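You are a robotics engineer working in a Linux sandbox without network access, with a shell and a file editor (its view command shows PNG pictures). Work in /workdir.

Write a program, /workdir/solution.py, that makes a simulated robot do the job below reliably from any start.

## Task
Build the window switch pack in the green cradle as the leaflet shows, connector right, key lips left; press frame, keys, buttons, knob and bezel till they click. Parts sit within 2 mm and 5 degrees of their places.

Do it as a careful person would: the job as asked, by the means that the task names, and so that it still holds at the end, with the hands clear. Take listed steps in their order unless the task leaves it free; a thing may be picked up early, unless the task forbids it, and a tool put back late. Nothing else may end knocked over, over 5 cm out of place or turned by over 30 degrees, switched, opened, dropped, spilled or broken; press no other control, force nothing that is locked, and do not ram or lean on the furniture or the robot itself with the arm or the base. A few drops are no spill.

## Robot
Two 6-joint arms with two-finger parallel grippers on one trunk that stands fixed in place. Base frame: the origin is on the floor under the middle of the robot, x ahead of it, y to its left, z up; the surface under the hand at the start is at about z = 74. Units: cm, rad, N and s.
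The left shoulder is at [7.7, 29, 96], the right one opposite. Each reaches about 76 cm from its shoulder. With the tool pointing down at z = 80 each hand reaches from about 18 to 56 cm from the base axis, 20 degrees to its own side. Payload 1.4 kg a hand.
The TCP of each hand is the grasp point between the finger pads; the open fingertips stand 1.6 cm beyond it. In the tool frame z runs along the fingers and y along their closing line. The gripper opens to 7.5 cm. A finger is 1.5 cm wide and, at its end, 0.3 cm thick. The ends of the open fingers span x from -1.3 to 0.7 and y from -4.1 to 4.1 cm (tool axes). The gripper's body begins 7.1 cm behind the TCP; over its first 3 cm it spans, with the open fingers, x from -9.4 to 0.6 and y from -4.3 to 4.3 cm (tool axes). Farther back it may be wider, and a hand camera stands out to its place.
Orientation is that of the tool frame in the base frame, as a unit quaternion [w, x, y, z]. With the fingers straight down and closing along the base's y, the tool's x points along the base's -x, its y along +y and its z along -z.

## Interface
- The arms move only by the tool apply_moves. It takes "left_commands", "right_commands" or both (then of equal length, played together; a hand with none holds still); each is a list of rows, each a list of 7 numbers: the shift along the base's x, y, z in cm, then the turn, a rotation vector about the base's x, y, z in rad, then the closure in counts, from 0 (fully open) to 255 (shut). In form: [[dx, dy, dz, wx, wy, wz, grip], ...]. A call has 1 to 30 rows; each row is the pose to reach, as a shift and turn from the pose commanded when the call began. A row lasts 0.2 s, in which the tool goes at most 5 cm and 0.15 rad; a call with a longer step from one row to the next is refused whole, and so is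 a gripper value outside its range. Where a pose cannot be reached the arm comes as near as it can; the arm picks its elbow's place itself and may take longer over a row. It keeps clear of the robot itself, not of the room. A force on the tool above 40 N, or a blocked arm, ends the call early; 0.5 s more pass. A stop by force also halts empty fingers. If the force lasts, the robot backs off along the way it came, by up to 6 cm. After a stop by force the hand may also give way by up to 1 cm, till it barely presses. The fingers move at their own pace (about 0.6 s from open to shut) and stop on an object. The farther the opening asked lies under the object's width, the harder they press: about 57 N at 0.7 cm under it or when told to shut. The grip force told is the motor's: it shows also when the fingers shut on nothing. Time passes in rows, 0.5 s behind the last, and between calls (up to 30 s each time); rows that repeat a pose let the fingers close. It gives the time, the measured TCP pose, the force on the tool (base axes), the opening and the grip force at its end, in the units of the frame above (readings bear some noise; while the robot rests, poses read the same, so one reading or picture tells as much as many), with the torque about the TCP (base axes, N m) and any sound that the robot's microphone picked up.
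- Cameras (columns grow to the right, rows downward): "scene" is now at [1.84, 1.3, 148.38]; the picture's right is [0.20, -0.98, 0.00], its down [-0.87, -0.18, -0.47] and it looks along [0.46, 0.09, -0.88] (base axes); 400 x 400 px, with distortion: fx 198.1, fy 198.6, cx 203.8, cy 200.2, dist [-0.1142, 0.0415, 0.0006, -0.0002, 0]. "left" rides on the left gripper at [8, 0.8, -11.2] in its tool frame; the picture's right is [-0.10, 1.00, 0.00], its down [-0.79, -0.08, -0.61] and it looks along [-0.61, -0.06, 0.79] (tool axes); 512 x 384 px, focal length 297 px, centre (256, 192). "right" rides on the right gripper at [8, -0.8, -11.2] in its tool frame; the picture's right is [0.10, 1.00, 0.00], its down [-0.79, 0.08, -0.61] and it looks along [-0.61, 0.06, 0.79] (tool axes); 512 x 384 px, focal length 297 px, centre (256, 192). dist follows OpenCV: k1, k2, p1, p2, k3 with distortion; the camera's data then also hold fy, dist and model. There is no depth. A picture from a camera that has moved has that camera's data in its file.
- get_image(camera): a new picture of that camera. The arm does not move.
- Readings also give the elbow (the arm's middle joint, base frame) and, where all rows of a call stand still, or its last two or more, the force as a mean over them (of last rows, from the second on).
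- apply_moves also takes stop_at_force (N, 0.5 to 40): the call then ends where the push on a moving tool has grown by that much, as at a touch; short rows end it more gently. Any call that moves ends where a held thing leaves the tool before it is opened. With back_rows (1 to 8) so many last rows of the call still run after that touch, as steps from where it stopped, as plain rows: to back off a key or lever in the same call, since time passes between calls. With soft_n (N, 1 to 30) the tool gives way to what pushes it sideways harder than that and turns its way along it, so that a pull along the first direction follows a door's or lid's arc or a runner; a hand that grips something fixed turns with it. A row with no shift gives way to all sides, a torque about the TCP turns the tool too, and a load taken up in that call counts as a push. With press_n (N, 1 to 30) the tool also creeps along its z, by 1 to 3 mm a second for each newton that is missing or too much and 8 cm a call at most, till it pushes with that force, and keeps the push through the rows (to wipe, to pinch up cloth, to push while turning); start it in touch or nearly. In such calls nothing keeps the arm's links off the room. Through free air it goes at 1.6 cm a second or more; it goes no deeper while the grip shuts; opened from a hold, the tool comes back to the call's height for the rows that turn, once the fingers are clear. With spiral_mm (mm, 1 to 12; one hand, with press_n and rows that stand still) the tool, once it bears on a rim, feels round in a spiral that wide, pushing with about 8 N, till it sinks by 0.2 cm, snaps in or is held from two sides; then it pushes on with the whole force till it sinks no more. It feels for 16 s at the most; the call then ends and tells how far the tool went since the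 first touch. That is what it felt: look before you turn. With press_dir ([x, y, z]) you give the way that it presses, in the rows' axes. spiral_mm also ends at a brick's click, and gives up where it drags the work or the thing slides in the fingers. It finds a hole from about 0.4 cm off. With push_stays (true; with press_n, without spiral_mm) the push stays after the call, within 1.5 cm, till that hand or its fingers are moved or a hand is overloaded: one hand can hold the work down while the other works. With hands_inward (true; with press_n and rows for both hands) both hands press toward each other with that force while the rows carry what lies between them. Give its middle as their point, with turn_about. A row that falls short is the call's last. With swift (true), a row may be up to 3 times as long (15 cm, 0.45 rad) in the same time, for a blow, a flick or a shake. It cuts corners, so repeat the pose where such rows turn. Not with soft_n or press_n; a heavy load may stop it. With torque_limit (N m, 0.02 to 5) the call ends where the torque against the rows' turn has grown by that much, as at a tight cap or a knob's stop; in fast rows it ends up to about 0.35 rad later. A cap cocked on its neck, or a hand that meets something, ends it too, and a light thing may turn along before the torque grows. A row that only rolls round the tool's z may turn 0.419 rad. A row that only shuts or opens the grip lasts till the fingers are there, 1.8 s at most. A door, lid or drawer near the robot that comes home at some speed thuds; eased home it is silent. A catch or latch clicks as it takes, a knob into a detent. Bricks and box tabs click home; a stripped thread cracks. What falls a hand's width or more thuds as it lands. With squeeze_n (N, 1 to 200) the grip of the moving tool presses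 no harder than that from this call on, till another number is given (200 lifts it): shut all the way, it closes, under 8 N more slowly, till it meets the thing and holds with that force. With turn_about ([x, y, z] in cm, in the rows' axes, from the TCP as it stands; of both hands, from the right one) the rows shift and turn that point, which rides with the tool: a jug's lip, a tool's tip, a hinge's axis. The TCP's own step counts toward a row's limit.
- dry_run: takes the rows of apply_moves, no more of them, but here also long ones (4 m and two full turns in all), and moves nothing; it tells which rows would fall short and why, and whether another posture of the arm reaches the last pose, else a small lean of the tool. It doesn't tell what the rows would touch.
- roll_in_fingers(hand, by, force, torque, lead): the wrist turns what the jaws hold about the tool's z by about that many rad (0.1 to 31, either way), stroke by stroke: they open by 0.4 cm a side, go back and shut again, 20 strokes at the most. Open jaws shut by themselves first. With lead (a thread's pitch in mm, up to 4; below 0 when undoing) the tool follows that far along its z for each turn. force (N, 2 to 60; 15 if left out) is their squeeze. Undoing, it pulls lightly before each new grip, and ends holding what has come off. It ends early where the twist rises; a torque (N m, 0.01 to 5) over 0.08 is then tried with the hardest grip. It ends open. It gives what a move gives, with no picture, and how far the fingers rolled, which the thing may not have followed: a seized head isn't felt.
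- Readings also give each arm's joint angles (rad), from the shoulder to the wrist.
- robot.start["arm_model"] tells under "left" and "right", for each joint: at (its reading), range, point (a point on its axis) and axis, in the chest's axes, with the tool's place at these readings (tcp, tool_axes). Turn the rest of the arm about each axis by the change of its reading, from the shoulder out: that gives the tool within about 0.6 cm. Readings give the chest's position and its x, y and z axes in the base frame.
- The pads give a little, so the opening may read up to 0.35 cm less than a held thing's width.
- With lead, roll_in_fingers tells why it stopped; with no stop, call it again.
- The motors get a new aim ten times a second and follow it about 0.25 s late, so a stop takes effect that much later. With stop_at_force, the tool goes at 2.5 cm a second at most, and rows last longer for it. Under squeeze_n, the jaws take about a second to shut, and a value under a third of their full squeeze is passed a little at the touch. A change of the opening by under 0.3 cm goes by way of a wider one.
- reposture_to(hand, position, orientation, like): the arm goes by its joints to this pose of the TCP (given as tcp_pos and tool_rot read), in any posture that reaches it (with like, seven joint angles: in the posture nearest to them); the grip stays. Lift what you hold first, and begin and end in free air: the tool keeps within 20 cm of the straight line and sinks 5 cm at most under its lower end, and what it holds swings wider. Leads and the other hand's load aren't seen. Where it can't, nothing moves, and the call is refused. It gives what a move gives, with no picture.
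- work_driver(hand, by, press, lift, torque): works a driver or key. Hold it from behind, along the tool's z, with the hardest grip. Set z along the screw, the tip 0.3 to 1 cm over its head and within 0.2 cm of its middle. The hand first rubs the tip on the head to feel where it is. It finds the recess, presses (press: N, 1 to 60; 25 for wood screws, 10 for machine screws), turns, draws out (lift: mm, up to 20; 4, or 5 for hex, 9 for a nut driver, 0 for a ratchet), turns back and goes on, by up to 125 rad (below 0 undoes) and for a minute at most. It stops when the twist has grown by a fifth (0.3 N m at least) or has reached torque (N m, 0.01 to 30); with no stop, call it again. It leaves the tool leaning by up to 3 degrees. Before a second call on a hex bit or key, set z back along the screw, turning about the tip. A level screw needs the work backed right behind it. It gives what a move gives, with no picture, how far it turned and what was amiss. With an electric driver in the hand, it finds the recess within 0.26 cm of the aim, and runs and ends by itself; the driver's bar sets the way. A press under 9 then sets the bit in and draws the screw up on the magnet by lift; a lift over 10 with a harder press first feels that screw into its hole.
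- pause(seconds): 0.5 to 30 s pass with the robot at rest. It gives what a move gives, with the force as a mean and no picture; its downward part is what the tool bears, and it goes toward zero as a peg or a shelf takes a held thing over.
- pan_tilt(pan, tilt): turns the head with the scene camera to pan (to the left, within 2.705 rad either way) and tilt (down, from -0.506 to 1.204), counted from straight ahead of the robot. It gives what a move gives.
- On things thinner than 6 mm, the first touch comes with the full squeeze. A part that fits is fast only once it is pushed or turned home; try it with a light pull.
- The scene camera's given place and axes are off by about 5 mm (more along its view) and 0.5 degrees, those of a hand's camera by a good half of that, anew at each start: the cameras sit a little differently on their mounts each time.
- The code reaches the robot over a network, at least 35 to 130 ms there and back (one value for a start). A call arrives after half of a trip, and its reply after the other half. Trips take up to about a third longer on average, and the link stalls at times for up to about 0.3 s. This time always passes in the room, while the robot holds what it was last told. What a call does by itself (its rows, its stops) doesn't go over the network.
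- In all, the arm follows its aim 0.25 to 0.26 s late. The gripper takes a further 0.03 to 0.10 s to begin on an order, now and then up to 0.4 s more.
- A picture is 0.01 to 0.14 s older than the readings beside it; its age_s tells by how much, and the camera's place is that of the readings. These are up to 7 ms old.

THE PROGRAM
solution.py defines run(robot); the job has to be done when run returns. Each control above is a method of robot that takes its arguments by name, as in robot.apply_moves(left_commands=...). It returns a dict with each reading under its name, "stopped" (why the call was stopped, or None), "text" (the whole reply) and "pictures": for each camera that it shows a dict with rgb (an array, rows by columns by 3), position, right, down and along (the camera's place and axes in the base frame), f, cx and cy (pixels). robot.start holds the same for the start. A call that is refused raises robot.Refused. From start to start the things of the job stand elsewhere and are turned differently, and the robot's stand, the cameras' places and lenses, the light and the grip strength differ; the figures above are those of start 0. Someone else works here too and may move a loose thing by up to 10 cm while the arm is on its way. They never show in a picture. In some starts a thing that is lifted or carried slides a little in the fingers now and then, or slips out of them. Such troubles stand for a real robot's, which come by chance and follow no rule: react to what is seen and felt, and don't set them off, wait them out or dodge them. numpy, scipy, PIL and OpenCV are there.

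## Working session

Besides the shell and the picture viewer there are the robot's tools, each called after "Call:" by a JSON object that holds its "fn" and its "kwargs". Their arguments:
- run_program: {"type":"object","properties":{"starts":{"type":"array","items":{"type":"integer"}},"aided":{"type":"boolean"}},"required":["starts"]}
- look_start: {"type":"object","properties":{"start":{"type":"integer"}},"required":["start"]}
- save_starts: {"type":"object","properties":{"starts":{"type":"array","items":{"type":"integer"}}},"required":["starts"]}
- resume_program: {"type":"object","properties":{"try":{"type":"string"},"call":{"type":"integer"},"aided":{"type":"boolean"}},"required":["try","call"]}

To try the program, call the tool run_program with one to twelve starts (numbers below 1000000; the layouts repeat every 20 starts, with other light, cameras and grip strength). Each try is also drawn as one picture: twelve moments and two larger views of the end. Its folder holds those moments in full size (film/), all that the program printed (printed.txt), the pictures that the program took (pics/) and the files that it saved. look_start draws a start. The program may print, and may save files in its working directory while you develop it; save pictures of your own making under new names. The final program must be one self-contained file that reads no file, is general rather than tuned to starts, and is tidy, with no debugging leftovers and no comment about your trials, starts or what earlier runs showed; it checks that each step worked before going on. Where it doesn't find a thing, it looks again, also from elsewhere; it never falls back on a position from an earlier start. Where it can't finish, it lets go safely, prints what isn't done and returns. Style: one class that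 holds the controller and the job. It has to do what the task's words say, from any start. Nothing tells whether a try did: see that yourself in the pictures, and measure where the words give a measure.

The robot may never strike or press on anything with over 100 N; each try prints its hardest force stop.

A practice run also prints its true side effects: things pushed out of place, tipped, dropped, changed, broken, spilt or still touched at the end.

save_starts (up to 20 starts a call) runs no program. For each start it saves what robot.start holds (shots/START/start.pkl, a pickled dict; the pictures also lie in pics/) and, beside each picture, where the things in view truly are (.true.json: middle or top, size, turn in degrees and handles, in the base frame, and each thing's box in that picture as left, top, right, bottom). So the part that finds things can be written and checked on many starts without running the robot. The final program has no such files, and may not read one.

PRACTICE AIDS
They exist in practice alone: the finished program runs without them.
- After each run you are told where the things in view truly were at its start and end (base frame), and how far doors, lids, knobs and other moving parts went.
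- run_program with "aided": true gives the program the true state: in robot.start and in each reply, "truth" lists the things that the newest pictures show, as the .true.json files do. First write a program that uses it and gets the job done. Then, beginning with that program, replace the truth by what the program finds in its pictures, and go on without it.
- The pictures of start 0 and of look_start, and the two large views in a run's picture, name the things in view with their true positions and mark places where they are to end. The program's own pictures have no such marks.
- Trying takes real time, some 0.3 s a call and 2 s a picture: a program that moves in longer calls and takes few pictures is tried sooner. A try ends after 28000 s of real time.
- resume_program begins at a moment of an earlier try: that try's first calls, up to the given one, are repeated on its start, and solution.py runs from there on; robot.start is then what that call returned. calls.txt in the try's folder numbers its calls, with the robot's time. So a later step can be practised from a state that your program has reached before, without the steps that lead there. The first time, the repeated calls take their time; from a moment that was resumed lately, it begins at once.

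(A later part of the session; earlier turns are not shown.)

```bash
cd /workdir/dev && cat src/i_job.py
```

```text
    # ---------------------------------------------------------------------------------------------------- handling

    def set_fingers(self, arm, opening):
        """Opens or shuts the fingers while friction holds the arm where it is."""
        arm.opening = opening
        self.send(arm, [arm.joints + 0.3 * arm.lead * self.friction(arm, arm.joints)] * 5)

    def aiming(self, arm, target, point, side, turn, lean):
        """The way a point of the hand goes per cm of height when the shoulder alone lifts it, and a measure for settle
        that tells how far from the target the hand would come down that way.
        """
        way = jacobian(arm.links, self.readings_for(arm, target), moved(target, point))[:3, 1]
        measure = np.diag([1 / side, 1 / side, 0, 1 / lean, 1 / lean, 1 / turn])
        measure[:2, 2] = -way[:2] / way[2] / side
        return way / way[2], measure

    def sink(self, arm, point, height, tries=1):
        """Lowers a point of the hand to a height by the shoulder alone, which leaves the other joints where they are."""
        for _ in range(tries):
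            place, shoulder = moved(self.tool(arm), point), np.eye(6)[1]
            depth = place[2] - height
            if depth < 0.1:
                break
            arm.lead[1] = 1
            start = arm.joints + arm.lead * self.friction(arm, arm.joints) * (0.5, 1, 0, 0.25, 0.5, 0.5)
            turn = -depth / jacobian(arm.links, arm.joints, place)[2, 1]
            self.send(arm, [start + shoulder * (0.85 * arm.drag[0] + turn * part) for part in [*eased(depth / 0.15), 1]])

    def press(self, arm, target, point, force, draw=(0, 0, 0)):
        """Moves straight to the target, bears down with a point of the hand, draws it along if asked to, and eases off.

        All joints give way evenly. Returns how far the point has stayed above its target.
        """
        path = [(tool, 0) for tool in line_between(self.tool(arm), target, 0.2)]
        path += [(target, load) for load in np.linspace(0, force, 2 + int(force / 3))[1:]]
        path += [(tool, force) for tool in line_between(target, pose(draw) @ target, 0.4)[1:]]
        aims, last = [], arm.joints
        for tool, load in path:
            joints = self.readings_for(arm, tool)
            lever = jacobian(arm.links, joints, moved(tool, point))[2]
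            arm.lead, last = np.clip(arm.lead + (joints - last) / 0.002, -1, 1), joints
            aims.append(joints + arm.lead * self.friction(arm, joints) * (0.5, 1, 1, 1, 0.5, 0.5) - lever * load / STIFFNESS)
        with contextlib.suppress(Setback):
            self.send(arm, aims)
        self.send(arm, [(arm.aim + arm.joints) / 2, arm.joints])
        return (moved(self.tool(arm), point) - moved(target, point))[2]

    def lift_off(self, arm, height):
        self.glide(arm, raised(self.tool(arm), height), 0.7)

    def inspect(self, plan):
        """Brings the open hand over a part and looks at it from there; tells whether it lies as the plan assumes.

        Glare may spoil that look, so less is asked of a part that has been found anew where it was doubted.
        """
        arm, thing, planned = plan.arm, plan.thing, world(plan.thing)
        target = planned @ plan.grip
        arm.opening, _ = self.finger_room(target, plan.width, self.besides(thing))
        self.travel(arm, raised(target, HOVER))
        thing.sigma = np.maximum(thing.sigma, leeway(thing.local, 0.3, 0.05))
        view, = self.look([arm], [thing])
        found_anew = any(norm((tool - target)[:3, 3]) < 1.5 for _, tool in self.failures)
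        present = thing.share > (0.15 if found_anew else 0.5)
        if thing.kind in LONG and thing.share > 0.5:
            self.turn_right_way(view, thing)
        elif thing.kind == self.stray and thing.share > 0.5:
            self.tell_faces(view, thing)
        if not present:
            self.failures.append((arm, target))
            self.forget(thing, view)
        self.take_stock(view, thing)
        change = offset(planned, world(thing))
        return present and norm(change[:3]) < 1.2 and norm(change[3:]) < 0.3

    def pick(self, plan):
        """Takes the part that the hand is over, and lifts it."""
        arm, thing = plan.arm, plan.thing
        target = world(thing) @ plan.grip
        self.failures.append((arm, target))
        opening, room = self.finger_room(target, plan.width, self.besides(thing))
        top = moved(world(thing), box_corners(thing.shape))[:, 2].max()
        above = np.clip(top + 0.3 - moved(target, finger_points(0))[:, 2].min(), 0.6, 1.4)
        levels = moved(plan.grip, finger_points(0))[:, 2]
        lies_flat = thing.kind in LONG and min(abs(levels.min()), abs(levels.max() - thing.shape.high[2])) < 0.03
        way, measure = self.aiming(arm, target, FINGERTIP, np.clip(0.4 * room, 0.07, 0.2), 0.04, 0.012 if lies_flat else 0.05)
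        arm.opening = opening
        for hover in (raised(target, above), pose(0.15 * way) @ target):
            self.glide(arm, hover)
            self.settle(arm, hover, FINGERTIP, measure, 3)
        self.sink(arm, FINGERTIP, moved(target, FINGERTIP)[2] - 0.2 * lies_flat, 3)
        while_open = self.tool(arm)
        self.set_fingers(arm, 0)
        if not self.grips(arm, plan.width):
            self.set_fingers(arm, opening)
            self.lift_off(arm, 3)
            raise Setback(f"the fingers have not caught the {thing.kind}")
        thing.source, thing.snaps = world(thing), self.snaps
        self.take_hold(arm, plan, while_open)
        self.check_hold(arm, [arm])
        thing.gripped = thing.local
        self.lift_off(arm, 1.5)
        beneath = self.room[0].shape.high[0] + 1 - moved(self.tool(arm) @ thing.local, box_corners(thing.shape))[:, 0].min()
        if beneath > 0:
            self.glide(arm, pose((beneath, 0, 0)) @ self.tool(arm))
        if not self.grips(arm, plan.width):
            raise Setback(f"the {thing.kind} has slipped")
        self.failures.pop()

    def grips(self, arm, width):
        return abs(arm.gap + 0.1 - width) < 0.35

    def take_hold(self, arm, plan, while_open):
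        """Hangs the part on the hand, squared and centred by the fingers. The hand may have given way as they shut."""
        thing, jump = plan.thing, offset(while_open, self.tool(arm))
        found = inverse(while_open @ pose(jump[:3] / 2, jump[3:] / 2)) @ world(thing) @ plan.grip
        shift = moved(found, FINGERTIP) * (1, 0, 1)
        thing.local = thing.prior = pose(shift, rotvec(found[:3, :3]) * (0, 1, 0)) @ pose(-FINGERTIP) @ inverse(plan.grip)
        squeezed = np.abs(thing.local[1, :3]) > 0.9
        thing.play = np.r_[np.where(squeezed, 0.03, 0.15 + norm(jump[:3]) / 2), np.where(squeezed, 0.04, 0.015)]
        thing.parent, thing.lit, thing.width, arm.held = arm.hand, thing.kind in LONG, plan.width, thing

    def check_hold(self, arm, arms, focus=(), looseness=1.0):
        """Measures how the part sits in the fingers."""
        thing = arm.held
        thing.sigma = thing.play * looseness
        if self.grips(arm, thing.width):
            self.look(arms, [thing, *focus])
        if not self.grips(arm, thing.width) or thing.share < 0.3 and thing.count > 10:
            raise Setback(f"the {thing.kind} has slipped")

    def has_slid(self, arm):
        """Whether the hand's camera shows the part elsewhere than when it was gripped."""
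        thing = arm.held
        then, now = (moved(place, thing.shape.middle) for place in (thing.gripped, thing.local))
        aside = norm(np.cross(now - then, unit(then - arm.mount.local[:3, 3])))
        return aside > 0.15 or norm(offset(thing.gripped, thing.local)[3:]) > 0.12

    def let_go(self, arm):
        """Opens the fingers as far as there is room, and lifts the hand."""
        thing, arm.held = arm.held, None
        self.set_free(thing, self.tool(arm) @ thing.local)
        self.set_fingers(arm, self.finger_room(self.tool(arm), thing.width, self.besides(thing))[0])
        self.lift_off(arm, 3)

    def set_free(self, thing, place):
        """Notes that a part lies on the bench again."""
        thing.parent, thing.local, thing.lit, thing.play = self.bench, inverse(self.bench.local) @ place, True, 0
        self.things = self.besides(thing) + [thing]

    def put_down(self, arm, rest):
        """Puts the held part down for a new grip."""
        thing = arm.held
        target = rest @ inverse(thing.local)
        self.travel(arm, raised(target, 2))
        thing.sigma = thing.play
        self.look([arm], [thing])
        corners = self.load_corners(arm)
        level = moved(rest, box_corners(thing.shape))[:, 2].min() + max(0, TABLE - moved(target, finger_points(0))[:, 2].min())
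        self.glide(arm, raised(target, level + 0.1 - moved(target, corners)[:, 2].min()), 0.3)
        self.sink(arm, corners[moved(self.tool(arm), corners)[:, 2].argmin()], level - 0.15)
        self.let_go(arm)
        thing.local = inverse(self.bench.local) @ pose((*world(thing)[:2, 3], rest[2, 3]), rest[:3, :3])
        thing.shape, thing.sigma = SHAPES[thing.kind], leeway(thing.local, 0.3, 0.08)
        self.take_stock(*self.look([arm], [thing]))

    def set_aside(self, arm):
        """Puts the held part down where there is room, or else back where it came from."""
        thing = arm.held
        rests = np.array([thing.source, *self.rests_for(thing)])
        tools = rests @ inverse(thing.local)
        costs = self.posture_costs(arm, tools) + 0.03 * norm((tools - self.tool(arm))[:, :3, 3])
        costs += 2 * np.maximum(TABLE - carried(tools, finger_points(0))[..., 2].min(1), 0)
        costs[0] += 3
        _, index = cheapest(costs, lambda n: self.crowding_cost(tools[n], thing.width, self.besides(thing)))
        self.put_down(arm, rests[index])

    def hand_over(self, giver):
        """Passes a flat part that has fallen over to the other hand, which takes it from its top. Returns that arm."""
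        self.withdraw(self.other(giver))
        self.other(giver).opening = OPEN
        plan = self.plan_meeting(giver)
        taker, thing = plan.arm, plan.thing
        self.travel(giver, plan.place @ inverse(thing.local))
        self.travel(taker, plan.place @ plan.grip @ STAND_OFF, insist=True)
        self.glide(taker, plan.place @ plan.grip @ pose((0, 0, -3.5)), 1)
        thing.sigma = np.repeat([0.6, 0.05], 3)
        self.look([taker], [thing])
        self.glide(taker, world(thing) @ plan.grip)
        with contextlib.suppress(Setback):
            self.set_fingers(taker, 0)
        if self.grips(taker, plan.width):
            giver.held = None
            self.take_hold(taker, plan, self.tool(taker))
            thing.play = 2 * thing.play
        empty = giver if taker.held else taker
        self.set_fingers(empty, OPEN)
        self.glide(empty, self.tool(empty) @ STAND_OFF, 1)
        self.withdraw(empty)
        if not taker.held:
            raise Setback(f"the other hand has not caught the {thing.kind}")
        return taker

    def way_home(self, thing):
        """The level way from a thing to the nearer shoulder."""
        return min(((arm.links.base - world(thing)[:3, 3]) * (1, 1, 0) for arm in self.arms), key=norm)

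    def draw_nearer(self, thing):
        """Slides a part that lies too far away for a grip over the mat, with a fingertip behind it.

        The bezel may also be drawn by a window, but only lengthwise, as it would tip over otherwise.
        """
        place, outward = world(thing), -unit(self.way_home(thing))
        middle, edges = middle_of(thing), moved(place, thing.shape.mids)
        in_line = edges[np.abs(np.cross(edges - middle, outward)[:, 2]) < 0.5]
        far_side = middle + outward * ((in_line - middle) @ outward).max()
        hooks = [(far_side + outward * beyond, outward, 0.3) for beyond in (1, 0.6, 0.3)]
        if thing.kind == "bezel":
            lengthwise = place[:3, 0] * np.sign(place[:3, 0] @ outward)
            hooks.append((middle - KEY_COLUMN * lengthwise, lengthwise, 0.2))

        def room(draw):
            return min(1.5, distance_to(self.besides(thing), edges + np.linspace(0.1, 1, 10)[:, None, None] * draw).min())

        for spot, way, swerve in hooks:
            draws = [rotation((0, 0, turn)) @ way * -length
                     for length in np.linspace(norm(self.way_home(thing)) - FAR + 5, 4, 3) for turn in (0, swerve, -swerve)]
            if self.tap(np.array([*spot[:2], edges[:, 2].max()]), 3, max(draws, key=room)):
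                return
        raise Setback(f"the {thing.kind} is out of reach")

    def fetch(self, step):
        """Gets a part for the step into a hand, held so that it can be built in. Returns that arm."""
        def candidates():
            loose = [thing for thing in self.things if self.is_loose(thing) and thing.kind == step.kind]
            return [thing for thing in loose if self.over_cradle(thing)] or loose

        if self.setbacks and candidates():
            self.search(lambda: step.kind not in self.missing(), 4)
        for _ in range(8):
            if not self.search(candidates):
                raise Setback(f"no {step.kind} is to be seen")
            plan = min((self.plan(thing, step) for thing in candidates()), key=lambda plan: plan.cost)
            if plan.cost > 9 and norm(self.way_home(plan.thing)) > FAR:
                self.forget(plan.thing)
                self.draw_nearer(plan.thing)
            elif np.isinf(plan.cost):
                self.forget(plan.thing)
                raise Setback(f"the {step.kind} is out of reach")
            elif self.inspect(plan):
                self.pick(plan)
                if plan.overturned:
                    self.set_aside(self.hand_over(plan.arm))
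                elif plan.rest is None:
                    return plan.arm
                else:
                    self.put_down(plan.arm, plan.rest)
        raise Setback(f"no good grip on the {step.kind}")

    # ---------------------------------------------------------------------------------------------------- building

    def watch(self, worker, point):
        """Brings the other hand's camera to where it sees a point under the worker's hand from the side."""
        arm, tool = self.other(worker), self.tool(worker)
        tools, sights, cost = self.vantages(arm, point, 20, (256, 105), 15000)
        here = self.tool(arm)
        eye = here @ arm.mount.local
        pixel, depth = project(Record(focal=297, centre=np.array([256, 192])), point, eye)
        if depth > 0 and (np.abs(pixel - (256, 100)) < (190, 55)).all():
            tools, sights = np.concatenate([tools, [here]]), np.vstack([sights, unit(eye[:3, 3] - point)])
            cost = np.r_[cost, 8 * np.log(norm(eye[:3, 3] - point) / 20) ** 2 - 0.3]
        centres, radii = self.outline(worker, raised(tool, -1.5))
        along = np.clip(sights @ (centres - point).T, 0, 25)
        blocked = (radii - norm(point + sights[:, None] * along[..., None] - centres))[:, radii > 1.7].max(1)
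        room = np.min([self.separation(arm, tools, raised(tool, rise)) for rise in (-2.5, 3)], axis=0)
        own_sight = unit(moved(tool, worker.mount.local[:3, 3]) - point)
        cost = (cost + np.maximum(2 - room, 0) ** 2 + np.maximum(blocked + 1, 0) + 3 * (sights @ own_sight) ** 4
                + 8 * np.maximum(0.5 - sights[:, 2], 0))
        for vantage in tools[np.argsort(cost)[:15]]:
            if np.array_equal(vantage, here) and arm.opening == NARROW:
                return
            if self.is_clear(arm, vantage):
                arm.opening = NARROW
                return self.travel(arm, vantage, insist=True)

    def seated_tool(self, arm, step, height=0.0):
        """The hand's pose in which the held part is so high over its place."""
        return raised(self.seat(step), height) @ inverse(arm.held.local)

    def align(self, arm, step, scatter):
        """Brings the held part just over its place by what both cameras show, and lowers it until it should be caught.

        After a miss, scatter (cm) makes it aim a little differently.
        """
        thing, guides = arm.held, [self.cradle, self.base_of(step)]
        aside = pose((*self.random.normal(0, scatter, 2), 0))
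        self.watch(arm, self.seat(step)[:3, 3] + (0, 0, step.entry))
        self.check_hold(arm, self.arms, guides)
        if self.has_slid(arm) and self.setbacks < 3 or self.reach(arm, self.seated_tool(arm, step))[1] < 0:
            raise Setback(f"the {thing.kind} has slid in the fingers")
        thing.prior = thing.local
        way, measure = self.aiming(arm, self.seated_tool(arm, step, step.entry), thing.local[:3, 3], 0.05,
                                   *((0.009, 0.03) if step.kind in LONG else (0.04, 0.07)))
        for round_number in range(6):
            hover, point = aside @ pose(0.35 * way) @ self.seated_tool(arm, step, step.entry), thing.local[:3, 3]
            miss = moved(hover, point) - moved(self.tool(arm), point)
            if self.is_fast(thing) or round_number and self.settle(arm, hover, point, measure, 0) < 1.1 + 0.15 * round_number:
                break
            if miss[2] > 0.3:
                self.lift_off(arm, miss[2] + 0.7)
            if norm(miss) > 0.5 or miss[2] > 0.3:
                self.glide(arm, hover, 0.3)
            self.settle(arm, hover, point, measure, 4)
            self.check_hold(arm, self.arms, guides, 0.3)
        self.sink(arm, thing.local[:3, 3], self.seat(step)[2, 3] + step.entry - 0.2)

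    def insert(self, arm, step):
        """Sets the held part into its place, presses it till it clicks if it is to, and lets it go."""
        thing = arm.held
        thing.shape = SHAPES.get("lifted " + step.kind, thing.shape)
        for attempt in range(4):
            if not attempt or arm.adrift:
                self.travel(arm, self.seated_tool(arm, step, step.entry + 1.8))
            self.align(arm, step, 0.03 * attempt)
            for force in (1, 5, 10, 16):
                high = self.press(arm, self.seated_tool(arm, step), thing.local[:3, 3], force)
                entered = high < 0.65 * step.entry
                if self.is_fast(thing) if step.clicks else entered:
                    return self.let_go(arm)
                if force > 1 and not entered or arm.adrift:
                    break
            if entered:
                return self.let_go(arm)
            self.lift_off(arm, step.entry + 1.5 - min(high, step.entry))
        raise Setback(f"the {step.kind} does not go in")

    def is_fast(self, thing):
        """Whether a click has been heard since the part was taken."""
        return self.snaps > thing.snaps

    def has_clicked(self, step):
        """Whether a click has been heard for each part that needs one, up to this step, and none has popped out since."""
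        return self.snaps - self.pops >= sum(thing.step.clicks for thing in self.built) + step.clicks

    def tap(self, spot, force, draw=(0, 0, 0)):
        """Presses on a spot with the shut fingers, and tells whether it was within reach.

        To draw a far thing along, the hand may lie low and on its side.
        """
        pitches, rolls = (range(30, 70, 3), range(-60, 61, 15)) if any(draw) else (range(0, 46, 5), [0])
        yaws, pitches, rolls = np.radians(list(itertools.product(range(0, 360, 5), pitches, rolls))).T
        turns = tool_turn(yaws, pitches) @ [rotation((0, 0, roll)) for roll in rolls]
        tips = np.c_[-np.clip(turns[:, 2, :2] / 0.3, -1, 1) * (0.4, 0.2), np.full(len(turns), FINGER_END)]
        tools = np.array([pose(spot - turn @ tip, turn) for turn, tip in zip(turns, tips)])

        def crowding(_, k):
            way = np.linspace(0, 1, 7)[:, None, None] * draw - (0, 0, 1.2 * any(draw))
            points, centres = moved(tools[k], finger_points(0)), moved(tools[k], HAND_SPHERES[:, :3])
            finger_room = distance_to(self.things, points[points[:, 2] > spot[2] + 0.5] + way).min()
            return 4 * max(0.5 - min(finger_room, (distance_to(self.things, centres + way) - HAND_SPHERES[:, 3]).min()), 0)

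        flatness = 8 * any(draw) * (1 + turns[:, 2, 2])
        cost, (side, k) = cheapest(np.array([self.posture_costs(arm, tools) + flatness for arm in self.arms]), crowding)
        if np.isinf(cost):
            return False
        arm, hover = self.arms[side], raised(tools[k], 0.6)
        arm.opening = 0
        self.travel(arm, raised(hover, 1.6))
        self.look([arm])
        self.glide(arm, hover)
        self.settle(arm, hover, tips[k], np.diag([7, 7, 0, 10, 10, 10]), 3)
        self.press(arm, raised(tools[k], -0.1), tips[k], force, draw)
        self.glide(arm, raised(self.tool(arm), 0.3) @ pose((0, 0, -4 if any(draw) else -2.5)))
        return True

    def seat_error(self, thing, step):
        """Looks at a part that should be in its place; returns how far from it its corners are, or None if it is not seen."""
        seat, corners, was_lost = self.seat(step), box_corners(thing.shape), not among(thing, self.things)
        self.set_free(thing, seat)
        thing.sigma = np.array([0.13, 0.13, 0.3, 0.05, 0.04, 0.03])
        views = self.look(self.arms, [thing, self.cradle])
        if thing.share > 0.5 and sum(explained(view, thing) for view in views) > 0:
            return moved(inverse(seat) @ world(thing), corners) - corners
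        if was_lost:
            self.forget(thing)
        return None

    def secure(self, thing, step):
        """Presses a part that has left the hand at its place until it is home, and tells whether it is."""
        def is_home():
            return self.has_clicked(step) if step.clicks else error[:, 2].mean() < 0.2 and error[:, 2].max() < 0.35

        if step.clicks and self.has_clicked(step):
            return True
        for force, spot in [*itertools.product((10, 20) if step.clicks else (3,), PRESS_SPOTS[step.kind.split()[-1]]), (0, None)]:
            error = self.seat_error(thing, step)
            if error is None or norm(error[:, :2]).mean() > 0.3:
                return False
            if force and not is_home():
                self.tap(moved(world(thing), spot), force)
            if is_home():
                return True
        for earlier in reversed(self.built):
            if self.pops and earlier.step.clicks and not self.has_clicked(step):
                self.tap(moved(world(earlier), PRESS_SPOTS[earlier.kind.split()[-1]][0]), 12)
        return is_home()

    def record(self, thing, step):
        """Makes a part that is home a piece of the pack, and drops what it covers from the map."""
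        base, seat = self.base_of(step), self.seat(step)
        guides = any(later.base == step.kind for later in STEPS)
        thing.parent, thing.local, thing.step = base, inverse(world(base)) @ seat, step
        thing.sigma = np.array([0.03, 0.03, 0.01, 0.001, 0.001, 0.004]) if guides else None
        covered = [old for old in self.built if old.kind in ("board", "pad") and step.kind == "frame"
                   or old.kind == "pusher" and norm(old.step.seat[:2, 3] - step.seat[:2, 3]) < 0.1]
        self.things = [other for other in self.besides(thing) if not among(other, covered)] + [thing]
        self.built.append(thing)

    def recover(self):
        """Takes the arms apart and empties the hands after a setback."""
        self.note(self.robot.pause(seconds=0.5))
        for arm in sorted(self.arms, key=lambda arm: arm.held is not None) * 2:
            if (arm.adrift or self.other(arm).adrift) and self.separation(arm, self.tool(arm)) < 3:
                with contextlib.suppress(Setback):
                    self.withdraw(arm)
        for arm in self.arms:
            self.hand_nodes(arm)
            if arm.held and self.is_fast(arm.held):
                self.let_go(arm)
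            elif arm.held and arm.gap > min(0.3, arm.held.width - 0.3):
                self.set_aside(arm)
            elif arm.held:
                self.forget(arm.held)
                arm.held = None

    def get_ready(self):
        for choice in (0, 0, 1, 0, 2):
            try:
                self.find_bench(choice)
                return self.calibrate_arms()
            except (Setback, self.robot.Refused) as setback:
                print(f"Looking again: {setback}.")
        raise Setback("the cradle was not found")

    def over_cradle(self, thing):
        return (np.abs(moved(inverse(self.bench.local), world(thing)[:3, 3])[:2]) < (8, 3.5)).all()

    def build_in(self, step):
        """Does one step. A part that was lost over the cradle may have dropped into its place."""
        thing = None
        for self.setbacks in range(8):
            try:
                if self.setbacks:
                    self.stray = step.kind
                    self.recover()
                if not (thing and self.over_cradle(thing)):
                    arm = self.fetch(step)
                    thing = arm.held
                    self.insert(arm, step)
                if self.secure(thing, step):
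                    return self.record(thing, step)
                thing = None
                raise Setback(f"the {step.kind} is not home")
            except (Setback, self.robot.Refused) as setback:
                print(f"Trying again: {setback}.")
        raise Setback(f"the {step.kind} could not be built in")

    def build(self):
        try:
            self.get_ready()
            for step in STEPS:
                self.build_in(step)
            print("The switch pack is built.")
        except (Setback, self.robot.Refused) as setback:
            print(f"Giving up: {setback}. Not done: {', '.join(step.kind for step in STEPS[len(self.built):])}.")
            with contextlib.suppress(Setback, self.robot.Refused):
                self.recover()
        for arm in self.arms:
            with contextlib.suppress(Setback, self.robot.Refused):
                self.withdraw(arm)
```

```bash
cd /workdir/dev && cat src/g_see.py
```

```text
    # ------------------------------------------------------------------------------------------------------ seeing

    def overview(self):
        """A picture from the scene camera, and the pixels in it that the arms may hide."""
        view = picture_view(self.robot.get_image(camera="scene")["pictures"]["scene"])
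        return view, np.any([shadowed(view, *self.outline(arm, self.tool(arm))) for arm in self.arms], 0)

    def find_bench(self, choice):
        """Finds the cradle, the mat and the leaflet with the scene camera, which turns if they are not in view.

        choice tells how many of the likeliest places for the cradle have proved wrong.
        """
        for arm in self.arms:
            self.withdraw(arm)
        pan, tilt = self.robot.start["head pan, tilt"]
        for turn in (0, 0.6, -0.6):
            if abs(self.reply["head pan, tilt"][0] - pan - turn) > 0.1:
                self.note(self.robot.pan_tilt(pan=pan + turn, tilt=tilt))
            view, hidden = self.overview()
            mat = mat_coloured(view.soft) & (view.soft[..., 2] > 90)
            pixels = np.argwhere(ndimage.binary_opening(mat, np.ones((5, 5))))[:, ::-1]
            if len(pixels) < 800:
                continue
            within = cv2.fillConvexPoly(np.zeros(mat.shape, np.uint8), cv2.convexHull(pixels.astype(np.int32)), 1) > 0
            middle = np.median(on_plane(view, pixels, TABLE), 0)
            for _, place in flat_candidates(view, ["cradle"], middle, 40, hidden & ~mat | ~within)[choice:]:
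                facing_away = place[:2, 1] @ place[:2, 3] < 0
                self.bench = node(pose((*place[:2, 3], TABLE), (0, 0, heading(place) + np.pi * facing_away)))
                self.cradle = node(pose((0, 0, PLATE)), self.bench, SHAPES["cradle"], kind="cradle", step=None)
                self.mat, bounds = surroundings(view, self.bench, hidden & ~mat)
                self.things, self.room, self.sightings = [self.cradle], self.room[:1] + bounds, []
                self.promise = self.nearness(self.bench.local[:3, 3], 30)
                self.clutter, self.bare = np.full(self.promise.shape, 0.1), np.zeros(self.promise.shape, bool)
                self.survey(view, hidden)
                for arm in self.arms:
                    arm.folded = self.parking_pose(arm)
                return self.calibrate()
        raise Setback("the cradle is not in view")

    def survey(self, view, hidden):
        """Notes where the scene camera shows something on the mat that is not known."""
        level = np.log(view.soft + 20)
        tint = level - level.mean(2, keepdims=True) * 0.75
        mat = cv2.erode(mat_coloured(view.soft).astype(np.float32), np.ones((3, 3)))[..., None]
        usual = cv2.GaussianBlur(tint * mat, (0, 0), 7) / (cv2.GaussianBlur(mat, (0, 0), 7)[..., None] + 1e-6)
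        view.usable = view.usable * ~ndimage.binary_dilation(hidden | silhouettes(view, self.room[:2]), iterations=4)
        self.chart(view, np.clip(norm(tint - usual) * 8 - 1, 0, 1) * ~silhouettes(view, self.things, 4), 150)

    def parking_pose(self, arm):
        """The folded pose that is turned as far from the other arm as the walls allow."""
        tools = np.array([folded_pose(arm.links, outward) for outward in (0.7, 0.35, 0)])
        centres, radii = self.outline(arm, tools)
        return tools[np.minimum((distance_to(self.room[1:], centres) - radii).min(1), 5).argmax()]

    def chart(self, view, surprise, reach):
        """Notes for the cells of the mat in view whether they are bare but for known things, and whether something else lies there."""
        points = self.cells()[:, :, None] + [(x, y, 0) for x, y in itertools.product(np.linspace(-0.8, 0.8, 5), repeat=2)]
        pixels, depth = project(view, points)
        usable = sample(view.usable, pixels) * (depth > 5) * (depth < reach)
        odd = np.clip(10 * (sample(np.float32(surprise), pixels) * usable).mean(2) - 0.3, 0, 1)
        whole = usable.min(2) > 0.5
        self.clutter = np.where(whole, odd, np.maximum(self.clutter, odd))
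        known = silhouettes(view, [thing for thing in self.things if not self.is_loose(thing) or thing.local[2, 3] < 0.3
                                   or thing.kind not in LONG], 2)
        self.bare[whole] = (sample(np.maximum(tones(view.soft)[..., 0], known), pixels).mean(2) - odd)[whole] > 0.93

    def calibration_slopes(self, arm, joints):
        """The hand's pose, and how it changes on the bench with each arm's zero and stand errors and the bench's place."""
        tool, slopes = arm.stand @ chain(arm.links, joints)[0], np.zeros((6, 25))

        def rigid(pivot):
            return np.block([[np.eye(3), np.cross(np.eye(3), tool[:3, 3] - pivot).T], [np.zeros((3, 3)), np.eye(3)]])

        first = 11 * (arm is self.arms[1])
        slopes[:, first:first + 11] = np.c_[jacobian(arm.links, joints, tool[:3, 3]), rigid(arm.links.base)[:, :5]]
        slopes[:, 22:] = -rigid(self.bench.local[:3, 3])[:, [0, 1, 5]]
        return tool, np.kron(np.eye(2), tool[:3, :3].T) @ slopes

    def calibrate(self):
        """Fits the arms' errors and the bench's place to the hand poses that the pictures have shown."""
        stiffness = np.array([0.01, 0.015, 0.02, 0.04, 0.04, 0.04, 0.3, 0.3, 0.3, 0.012, 0.012] * 2 + [1.2, 1.2, 0.04]) ** -2
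        for _ in range(3):
            state = np.r_[*(np.r_[arm.zero, arm.stand_error] for arm in self.arms),
                          (self.bench.local - self.bench.prior)[:2, 3], offset(self.bench.prior, self.bench.local)[5]]
            information, pull = np.diag(stiffness), -stiffness * state
            for arm, joints, seen, certainty in self.sightings[:16] + self.sightings[16:][-50:]:
                tool, slopes = self.calibration_slopes(arm, joints + arm.zero)
                miss = offset(tool, self.bench.local @ seen)
                if len(self.sightings) > 10:
                    certainty = certainty / (1 + miss @ certainty @ miss / 30)
                information += slopes.T @ certainty @ slopes
                pull += slopes.T @ certainty @ miss
            self.doubt = np.linalg.inv(information)
            step = self.doubt @ pull
            for arm, change in zip(self.arms, (step[:11], step[11:22])):
                arm.zero, arm.stand_error = arm.zero + change[:6], arm.stand_error + change[6:]
                arm.stand = pose(arm.links.base + arm.stand_error[:3], (*arm.stand_error[3:], 0)) @ pose(-arm.links.base)
            self.bench.local = pose((*step[22:24], 0)) @ self.bench.local @ pose(turn=(0, 0, step[24]))

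    def hand_nodes(self, arm):
        """The hand as a node that pictures may correct, with its fingers, its palm and what it holds."""
        arm.trim = np.eye(4)
        slopes = self.calibration_slopes(arm, arm.joints)[1]
        arm.hand = node(self.tool(arm), sigma=np.sqrt(np.diag(slopes @ self.doubt @ slopes.T) + HAND_SIGMA ** 2))
        gap = arm.gap if arm.held else arm.opening
        arm.fingers = [node(pose((0, side * gap / 2, 0)), arm.hand, shape) for side, shape in zip(BOTH, FINGERS)]
        if arm.held:
            arm.held.parent = arm.hand
        return arm.fingers + [node(np.eye(4), arm.hand, PALM)]

    def picture(self, arm):
        """A picture from the hand's camera. Its place tells the joints' readings, which may still have changed."""
        view = picture_view(self.robot.get_image(camera=arm.name)["pictures"][arm.name], arm.gains)
        arm.gains, arm.joints = view.gains, solve_joints(arm.links, view.local @ inverse(arm.mount.prior))[0]
        view.usable[288:] = 0
        return view

    def attach(self, arm, view):
        """Puts the view on the hand, and masks the fingers, the other arm, the robot's chest and the leaflet."""
        if len(arm.views) < 4 and not arm.held and arm.opening > 2:
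            self.fit_mount(arm, view)
        view.parent, view.local = arm.hand, arm.mount.local
        other = self.other(arm)
        fingers = sorted(other.fingers, key=lambda finger: norm((world(finger) - world(view))[:3, 3]))
        view.usable = view.usable * ~silhouettes(view, arm.fingers + fingers[:1 if other.held else 2], 2)
        view.usable *= ~shadowed(view, *arm_spheres(other.links, self.tool(other), other.joints), self.room[:2])

    def relocate(self, thing, views, scene):
        """Fits a thing that may have moved, or may glare, from several starts, and keeps what agrees best with all the views."""
        origin, prior, sigma, best = thing.local, thing.prior, thing.sigma, (-1,)
        starts = [(np.eye(4), (3, 2), 0), (np.eye(4), (14, 4, 2), 0)]
        if "button" in thing.kind and self.is_loose(thing):
            starts += [(change, reaches, 60) for change, reaches, _ in starts]
        for own in (view for view in views if view.parent is thing.parent and len(views) > 1):
            tip, camera = moved(inverse(origin), [FINGERTIP, own.local[:3, 3]])
            starts[1:1] = [(pose(unit(camera - tip) * shift), (3, 2), 0) for shift in (0.25, -0.25, 0.5, -0.5)]
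        for k, (change, reaches, thing.glare) in enumerate(starts):
            thing.local, thing.prior = origin @ change, prior @ change
            result = fit([(view, thing) for view in views], [thing], scene, reaches)
            weights = np.minimum(result.count, 20)
            score = result.share @ weights / (weights.sum() + 1) - 0.05 * (k > 0) - 0.05 * (reaches[0] > 6)
            best = (score, thing.local, thing.prior, thing.sigma, thing.glare) if score > best[0] else best
            if best[0] > (0.6 if result.count.sum() > 120 else 0.8):
                break
            thing.sigma = np.maximum(sigma, thing.play)
        _, thing.local, thing.prior, thing.sigma, thing.glare = best

    def fit_mount(self, arm, view):
        """Finds how the camera sits on the hand, from the fingers in its first pictures."""
        fingers = [node(finger.local, shape=finger.shape) for finger in arm.fingers]
        arm.views.append((Record(**{**vars(view), "local": np.eye(4), "parent": arm.mount}), fingers))
        fit([(arm.views[-1][0], finger) for finger in fingers], [arm.mount], fingers, (14, 5, 3) if len(arm.views) == 1 else (3,))
        for reach in (2, 1.5):
            found = [probes(old, finger, pair) for old, pair in arm.views for finger in pair]
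            adjust([match(probe, reach) for probe in found if probe], [arm.mount], 0.3 + 0.4 * reach)

    def look(self, arms, focus=()):
        """Takes a picture with each arm's camera and corrects the hands and the things in view by them.

        Each thing that was compared gets, as its share, how much of its outline was found.
        """
        views = [self.picture(arm) for arm in arms]
        scene = self.things + [part for arm in self.arms for part in self.hand_nodes(arm)]
        pairs = []
        for arm, view in zip(arms, views):
            self.attach(arm, view)
            view.scene = scene
            pairs += [(view, thing) for thing in self.landmarks(view, focus)]
            self.register(arm, [pair for pair in pairs if pair[0] is view and among(self.bench, lineage(pair[1]))], scene)
        free = [thing for thing in self.things if thing.sigma is not None and any(thing is pair[1] for pair in pairs)]
        for thing in free:
            held = among(thing, [arm.held for arm in self.arms])
            thing.before, thing.prior = thing.local, thing.prior if held else thing.local
            if held or max(thing.sigma[:3]) > 0.12:
                self.relocate(thing, [view for view, other in pairs if other is thing], scene)
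        free = [arm.hand for arm in arms] + free
        result = fit(pairs, free, scene, (3, 1.5, 1.5))
        for thing in self.things:
            mine = [k for k, pair in enumerate(pairs) if pair[1] is thing]
            thing.count, thing.glare = result.count[mine].sum(), 0
            thing.share = result.share[mine] @ result.count[mine] / max(thing.count, 1)
        self.learn(arms, free, result.information)
        return views

    def register(self, arm, pairs, scene):
        """Places the hand roughly by the things on the bench, searching wider while they do not agree."""
        hand, sigma = arm.hand, arm.hand.sigma
        best = (0.3, hand.local, sigma)
        rolls = (0, 0.08, -0.08, 0.15, -0.15) if norm(sigma[3:]) > 0.04 else (0,)
        for widening, roll in itertools.product((1, 4), rolls):
            hand.local, hand.sigma = hand.prior @ pose(turn=(0, 0, roll)), widening * sigma
            vague = 300 * (norm(hand.sigma[:3]) / 25 + norm(hand.sigma[3:]))
            result = fit(pairs, [hand], scene, (min(2.5 * vague, 60),) * int(vague > 4) + (12, 5) * int(vague > 10) + (4, 2))
            share = result.share @ result.count / (result.count.sum() + 20 * widening) - 0.02 * widening
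            best = (share, hand.local, hand.sigma) if share > best[0] else best
            if share > 0.6 or result.count.sum() < 100 and len(rolls) == 1:
                break
        _, hand.local, hand.sigma = best

    def landmarks(self, view, focus):
        """The things that a picture shows best, and those of special interest."""
        sizes = []
        for thing in self.things:
            pixels, depth = project(view, moved(world(thing), thing.shape.mids[::3]))
            visible = sample(view.usable, pixels) * (depth > 2) * (depth < 45)
            sizes.append(visible.sum() / max(depth.mean(), 10) ** 2 + among(thing, focus))
        return [self.things[k] for k in np.argsort(sizes)[::-1][:9] if sizes[k] > 0.008]

    def learn(self, arms, free, information):
        """Keeps what a fit has shown: how sure the things' places are now, and where the hands truly were."""
        prior = np.concatenate([np.square(item.sigma) for item in free]) ** -1
        doubt = np.linalg.inv(information + np.diag(prior))
        for thing, sigma in list(zip(free, np.sqrt(np.diag(doubt)).reshape(-1, 6)))[len(arms):]:
            if thing.share > (0.5 if thing.lit else 0.3):
                least = np.repeat([1, 1 / norm(thing.shape.high)], 3) * (0.1 if self.is_loose(thing) else 0.03)
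                thing.sigma = np.minimum(thing.sigma, np.maximum(1.5 * sigma, least))
            else:
                thing.local = thing.before
        seen = [inverse(self.bench.local) @ arm.hand.local for arm in self.arms]
        for k, arm in enumerate(arms):
            own = slice(6 * k, 6 * k + 6)
            gained = (np.linalg.inv(doubt[own, own]) - np.diag(prior[own])) / 3
            certainty = gained @ np.linalg.inv(np.eye(6) + np.diag(HAND_SIGMA ** 2) @ gained)
            joints = arm.joints + FLEX * weight_torques(arm.links, arm.joints) - BACKLASH * arm.lead
            if all(old[0] is not arm or np.abs(old[1] - joints).max() > 0.08 for old in self.sightings[-6:]):
                self.sightings.append((arm, joints, seen[arm is self.arms[1]], certainty))
        self.calibrate()
        for arm, local in zip(self.arms, seen):
            arm.hand.local = self.bench.local @ local
            if among(arm, arms):
                arm.trim = inverse(self.tool(arm)) @ arm.hand.local

    def missing(self):
        kinds = STANDS + [step.kind for step in STEPS]
        for thing in self.built + [thing for thing in self.things if not among(thing, self.built)]:
            if thing.kind in kinds:
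                kinds.remove(thing.kind)
        return kinds

    def take_stock(self, view, spared=None):
        """Forgets the things that the picture does not show where they were, and looks for those not known."""
        for thing in self.besides(spared):
            if (thing.share < 0.4 and thing.count >= 14 and self.is_loose(thing)
                    or thing.share < 0.3 and thing.count >= 60 and thing.kind in STANDS):
                self.forget(thing, view)
        view.on_mat = self.on_mat(on_plane(view, np.indices(view.usable.shape[::-1]).T, TABLE + 0.6), -3)
        self.spot_large(view, LONG + STANDS[:1])
        self.spot_large(view, STANDS[1:])
        if self.stray in LONG and self.stray in self.missing():
            self.spot_fallen(view, self.stray)
        self.chart(view, self.spot_small(view), 45)

    def is_loose(self, thing):
        return thing.step is None and thing.parent is self.bench and thing.kind not in STANDS + ["cradle"]

    def new_thing(self, kind, place, sigma=None):
        return node(inverse(self.bench.local) @ place, self.bench, SHAPES[kind], sigma, kind=kind, step=None, share=0, count=0, play=0)

    def refine(self, view, thing, reaches, backdrop=()):
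        result = fit([(view, thing)], [thing], [*view.scene, *backdrop], reaches)
        thing.share, thing.count = result.share[0], result.count[0]
        return thing

    def spot_large(self, view, kinds):
        """Adds the missing stands or flat parts of these kinds that the picture shows."""
        wanted = [kind for kind in kinds if kind in self.missing() and kind != self.stray]
        if not wanted:
            return
        hidden = silhouettes(view, [thing for thing in self.things if thing.kind not in STANDS + ["cradle"] * (kinds[0] in LONG)
                                    or thing.kind in STANDS and kinds[0] in STANDS])
        middle = on_plane(view, np.array([256.0, 130]), TABLE)
        found = [self.fit_large(view, *guess) for guess in flat_candidates(view, wanted, middle, 30, hidden | ~view.on_mat)]
        for thing in sorted(found, key=lambda thing: -thing.share):
            taken = any(norm(world(old)[:2, 3] - world(thing)[:2, 3]) < 2.5 for old in self.things if old.kind in kinds)
            has_room = self.on_mat(world(thing)[:3, 3], 1) and distance_to([self.cradle], moved(world(thing), (0, 0, 0.4))) > 0
            if is_well_seen(view, thing) and has_room and thing.kind in self.missing() and not taken:
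                thing.sigma = leeway(thing.local, 0.2, 0.02, *[0.2, 0.03] * (thing.kind in LONG))
                self.enter(thing, view)

    def enter(self, thing, view):
        self.things.append(thing)
        view.scene.append(thing)

    def spot_fallen(self, view, kind):
        """Adds a flat part that may have fallen, whichever way it lies: where most is unexplained, or on the cradle."""
        def fitted(turn, middle, reaches):
            place = bedded(SHAPES[kind], resting(kind, turn, middle), self.things)
            thing = self.new_thing(kind, place, leeway(place, 2, 0.1, 0.3, 0.08))
            if place[2, 3] > TABLE + 0.3:
                thing.shape = SHAPES.get("lifted " + kind, thing.shape)
            thing.turn = turn
            return self.refine(view, thing, reaches)

        def merit(thing):
            return (thing.share - 0.3) * thing.share * np.sqrt(thing.count)

        unknown = cv2.GaussianBlur(np.float32(surprises(view, view.scene) * view.on_mat), (0, 0), 25)
        middles = [on_plane(view, np.array(cv2.minMaxLoc(unknown)[3], float), TABLE + 1.5), world(self.cradle)[:3, 3]]
        rough = [fitted(rotation((0, 0, yaw)) @ lie, middle, (45, 5, 4)) for middle in middles
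                 for lie, period in LIES[kind] for yaw in np.radians(np.arange(0, period, 7.5))]
        found = [self.fit_large(view, *guess) for guess in flat_candidates(view, [kind], middles[0], 30, ~view.on_mat)]
        for guess in sorted(rough, key=merit)[-10:]:
            for thing in (guess, fitted(guess.turn, middle_of(guess), (20, 5, 4))):
                self.turn_right_way(view, thing)
                found.append(self.refine(view, thing, (4, 3, 3, 1.5)))
        self.dbg = found
        thing = max(found, key=merit)
        if is_well_seen(view, thing) and self.on_mat(middle_of(thing), -2) and explained(view, thing) > 0:
            thing.sigma = leeway(thing.local, 0.3, 0.03, 0.3, 0.06)
            self.enter(thing, view)

    def fit_large(self, view, kind, place):
        """The best fit of a large thing near a place: on the mat or on a stand, tilted, or shifted along its length."""
        sight, best = place[:3, 3] - world(view)[:3, 3], None
        lies = [(0, 0.012, 0.002), (1.15, 0.15, 0.004), (0.6, 0.5, 0.08)][:1 if kind in STANDS else 3]
        for shift, (height, rise, lean) in itertools.product((0, 2, -2), lies):
            top = moved(place, (shift, 0, 0)) + sight / sight[2] * (height + 0.6 * SHAPES[kind].high[2] - 1.2)
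            start = pose((*top[:2], TABLE + height), place[:3, :3])
            on_unseen_stand = height > 0 and kind == "board" and "rails" in self.missing()
            backdrop = [node(raised(start, -height), shape=SHAPES["stand"])] * on_unseen_stand
            thing = self.refine(view, self.new_thing(kind, start, leeway(start, 1, 0.1, rise, lean)), (12, 5, 4, 3), backdrop)
            if thing.share > 0.45:
                self.turn_right_way(view, thing)
                self.refine(view, thing, (4, 3, 1.5), backdrop)
            best = thing if best is None or thing.share > best.share else best
            if not (0.25 if shift else 0.15) < best.share < (0.8 if shift else 0.9):
                break
        return best

    def turn_right_way(self, view, thing):
        """Turns a nearly symmetric thing by half a turn if the picture says so."""
        twin = node(thing.local @ pose(turn=(0, 0, np.pi)), thing.parent, thing.shape)
        fits = colour_fits(view, view.usable, [thing, twin], moved(world(thing), (0, 0, thing.shape.high[2] / 2)))
        if fits[1][0] > fits[0][0] + 0.03:
            thing.local = thing.prior = twin.local

    def tell_faces(self, view, thing):
        """Tells by the marks on its faces which way round a small part fills its box."""
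        turns = look_alikes(thing.shape)
        twins = [node(thing.local @ turn, self.bench, thing.shape) for turn in turns]
        misfits, margin = mark_misfits(view, twins), 0.03
        if "button" not in thing.kind:
            misfits, margin = misfits - [2 * gain for gain, _, _ in colour_fits(view, view.usable, twins, middle_of(thing))], 0.7
        if misfits.min() < misfits[0] - margin:
            turn = turns[misfits.argmin()]
            thing.local, thing.sigma = thing.local @ turn, np.abs(thing.sigma.reshape(2, 3) @ turn[:3, :3]).ravel()

    def spot_small(self, view):
        """Adds the small parts that the picture shows; returns what is still unexplained in it."""
        surprise = surprises(view, view.scene)
        for kinds, pixel, radius in colour_patches(view, surprise):
            middle = on_plane(view, pixel, TABLE + 0.8)
            distance = norm(middle - world(view)[:3, 3])
            column, row = pixel.astype(int)
            plausible = (0.4 if len(kinds) > 1 else 0.2) < radius * distance / view.focal < 1.8
            if plausible and distance < 42 and self.on_mat(middle, -2) and surprise[row - 1:row + 2, column - 1:column + 2].any():
                thing = self.identify(view, surprise, kinds, middle)
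                if not thing and self.stray in kinds and self.stray in self.missing():
                    sight = on_plane(view, pixel, TABLE + np.linspace(5, 0.8, 22)[:, None])
                    middle = sight[(ground(self.things, sight) + 0.85 > sight[:, 2]).argmax()]
                    thing = self.identify(view, surprise, [self.stray], middle, (0.25, 0.25))
                if thing:
                    self.enter(thing, view)
                    surprise = surprise * ~silhouettes(view, [thing], 2)
        return surprise

    def on_mat(self, points, margin):
        """Whether points lie over the mat and in front of the leaflet."""
        beyond = np.abs(moved(inverse(self.bench.local), points)[..., :2] - self.mat.mean(0)) - np.ptp(self.mat, axis=0) / 2
        at_leaflet = moved(inverse(world(self.room[1])), points)
        return (beyond.max(-1) < -margin) & ((at_leaflet[..., 1] < -margin) | (np.abs(at_leaflet[..., 0]) > 21.5 + margin))

    def identify(self, view, surprise, kinds, middle, unevenness=()):
        """The small part, and the way it lies, that explains the picture best around a point; None if none does.

        unevenness tells by how much a part that lies on other things may be raised and may lean.
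        """
        best = None
        for tumbled in (False, True):
            guesses = [self.new_thing(kind, resting(kind, rotation((0, 0, yaw)) @ lie, middle - (0, 0, 0.8)))
                       for kind in kinds for lie, period in LIES[kind.split()[-1]][tumbled:None if tumbled else 1]
                       for yaw in np.radians(np.arange(0, period, 15))]
            fits = colour_fits(view, surprise, guesses, middle, 8)
            for thing, (gain, right_tone, shift) in sorted(zip(guesses, fits), key=lambda pair: -pair[1][0])[:2 + 2 * len(kinds)]:
                place = pose(shift) @ world(thing)
                whole = sample(view.usable, project(view, moved(place, box_corners(thing.shape)))[0]).mean()
                if whole < 0.8 or right_tone < 0.6:
                    continue
                thing = self.new_thing(thing.kind, place, leeway(place, 0.25, 0.2, *unevenness))
                self.refine(view, thing, (4,) * len(unevenness) + (3, 2, 1.5))
                centre = middle_of(thing)
                (gain, _, _), = colour_fits(view, surprise, [thing], centre)
                thing.merit = gain * (0.5 + thing.share) * (0.85 if tumbled else 1)
                if thing.share > 0.7 and thing.count >= 12 and gain > 0.25 and distance_to(self.things, centre) > 0.25:
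                    best = thing if best is None or thing.merit > best.merit else best
            if best and best.share > 0.88:
                break
        return best

    def view_point(self, point, distance=30, pixel=(256, 85), arms=None, avoid=None):
        """Brings a hand's camera over a point, looking down as steeply as it can, and returns that arm.

        avoid collects the directions that the point has been seen from; a new one is preferred.
        """
        options = []
        for arm in arms or [arm for arm in self.arms if not arm.held]:
            tools, sights, cost = self.vantages(arm, point, distance, pixel)
            if len(tools):
                cost += 2 * np.arccos(sights[:, 2]) + 0.5 * (self.separation(arm, tools) < 0)
                for sight in avoid or []:
                    cost += 2 * np.exp(-(norm(sights - sight) / 0.4) ** 2)
                options.append((cost.min(), arm, tools[cost.argmin()], sights[cost.argmin()]))
        if not options:
            return None
        _, arm, tool, sight = min(options, key=lambda option: option[0])
        if avoid is not None:
            avoid.append(sight)
        centres, radii = self.outline(self.other(arm), self.tool(self.other(arm)))
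        if (norm(np.cross(centres - point, sight)) - radii).min() < 0.45 * distance:
            self.withdraw(self.other(arm))
        arm.opening = (6, 3, 5, 4, NARROW)[len(arm.views)]
        self.travel(arm, tool)
        return arm

    def calibrate_arms(self):
        """Shows the cradle to each hand's camera from several sides."""
        for arm in sorted(self.arms, key=lambda arm: norm(arm.links.base - self.bench.local[:3, 3])):
            sights, good = [], 0
            for distance, pixel in [(24, (256, 85)), (19, (256, 85)), (27, (95, 120)), (27, (417, 120))] * 2:
                if good < 4 and self.view_point(world(self.cradle)[:3, 3], distance, pixel, [arm], sights):
                    kept = len(self.sightings)
                    view, = self.look([arm], [self.cradle])
                    if self.cradle.share > 0.45:
                        good += 1
                        self.take_stock(view)
                    else:
                        del self.sightings[kept:]
                        self.calibrate()
            if good < 2:
                raise Setback(f"the {arm.name} hand's camera does not find the cradle")

    def search(self, done, views=16):
        """Looks over the mat until done() holds, each time where something unknown is likeliest to lie."""
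        sights = []
        for k in range(views):
            if done():
                break
            if k % 4 == 0:
                for arm in self.arms[:k]:
                    self.withdraw(arm)
                self.survey(*self.overview())
            cells = self.cells()
            interest = ndimage.gaussian_filter(self.clutter * self.on_mat(cells, 1.5) + 0.002, 1.5, mode="constant")
            point = cells.reshape(-1, 3)[(np.sqrt(interest) * self.promise).argmax()]
            self.promise *= 1 - 0.7 * self.nearness(point, 7)
            arm = self.view_point(point, avoid=sights)
            del sights[:-2]
            if arm:
                self.take_stock(*self.look([arm]))
        return done()

    def nearness(self, point, radius):
        """For each cell of the mat: 1 near the point, falling to 0 beyond the radius."""
        return self.on_mat(self.cells(), 0) / (1 + (norm((self.cells() - point)[..., :2]) / radius) ** 4)

    def cells(self):
        """A grid of points over the mat."""
        x, y = np.meshgrid(*(np.arange(low + 1, high, 2) for low, high in self.mat.T))
        return moved(self.bench.local, np.stack([x, y, np.ones_like(x)], -1))

    def forget(self, thing, *views):
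        """Drops a thing from the map and from what views expect; the next search begins around where it was."""
        near = self.nearness(world(thing)[:3, 3], 11)
        self.promise, self.clutter = np.maximum(self.promise, 1.5 * near), np.maximum(self.clutter, 0.1 * near)
        self.things = self.besides(thing)
        for view in views:
            view.scene = [other for other in view.scene if other is not thing]
```

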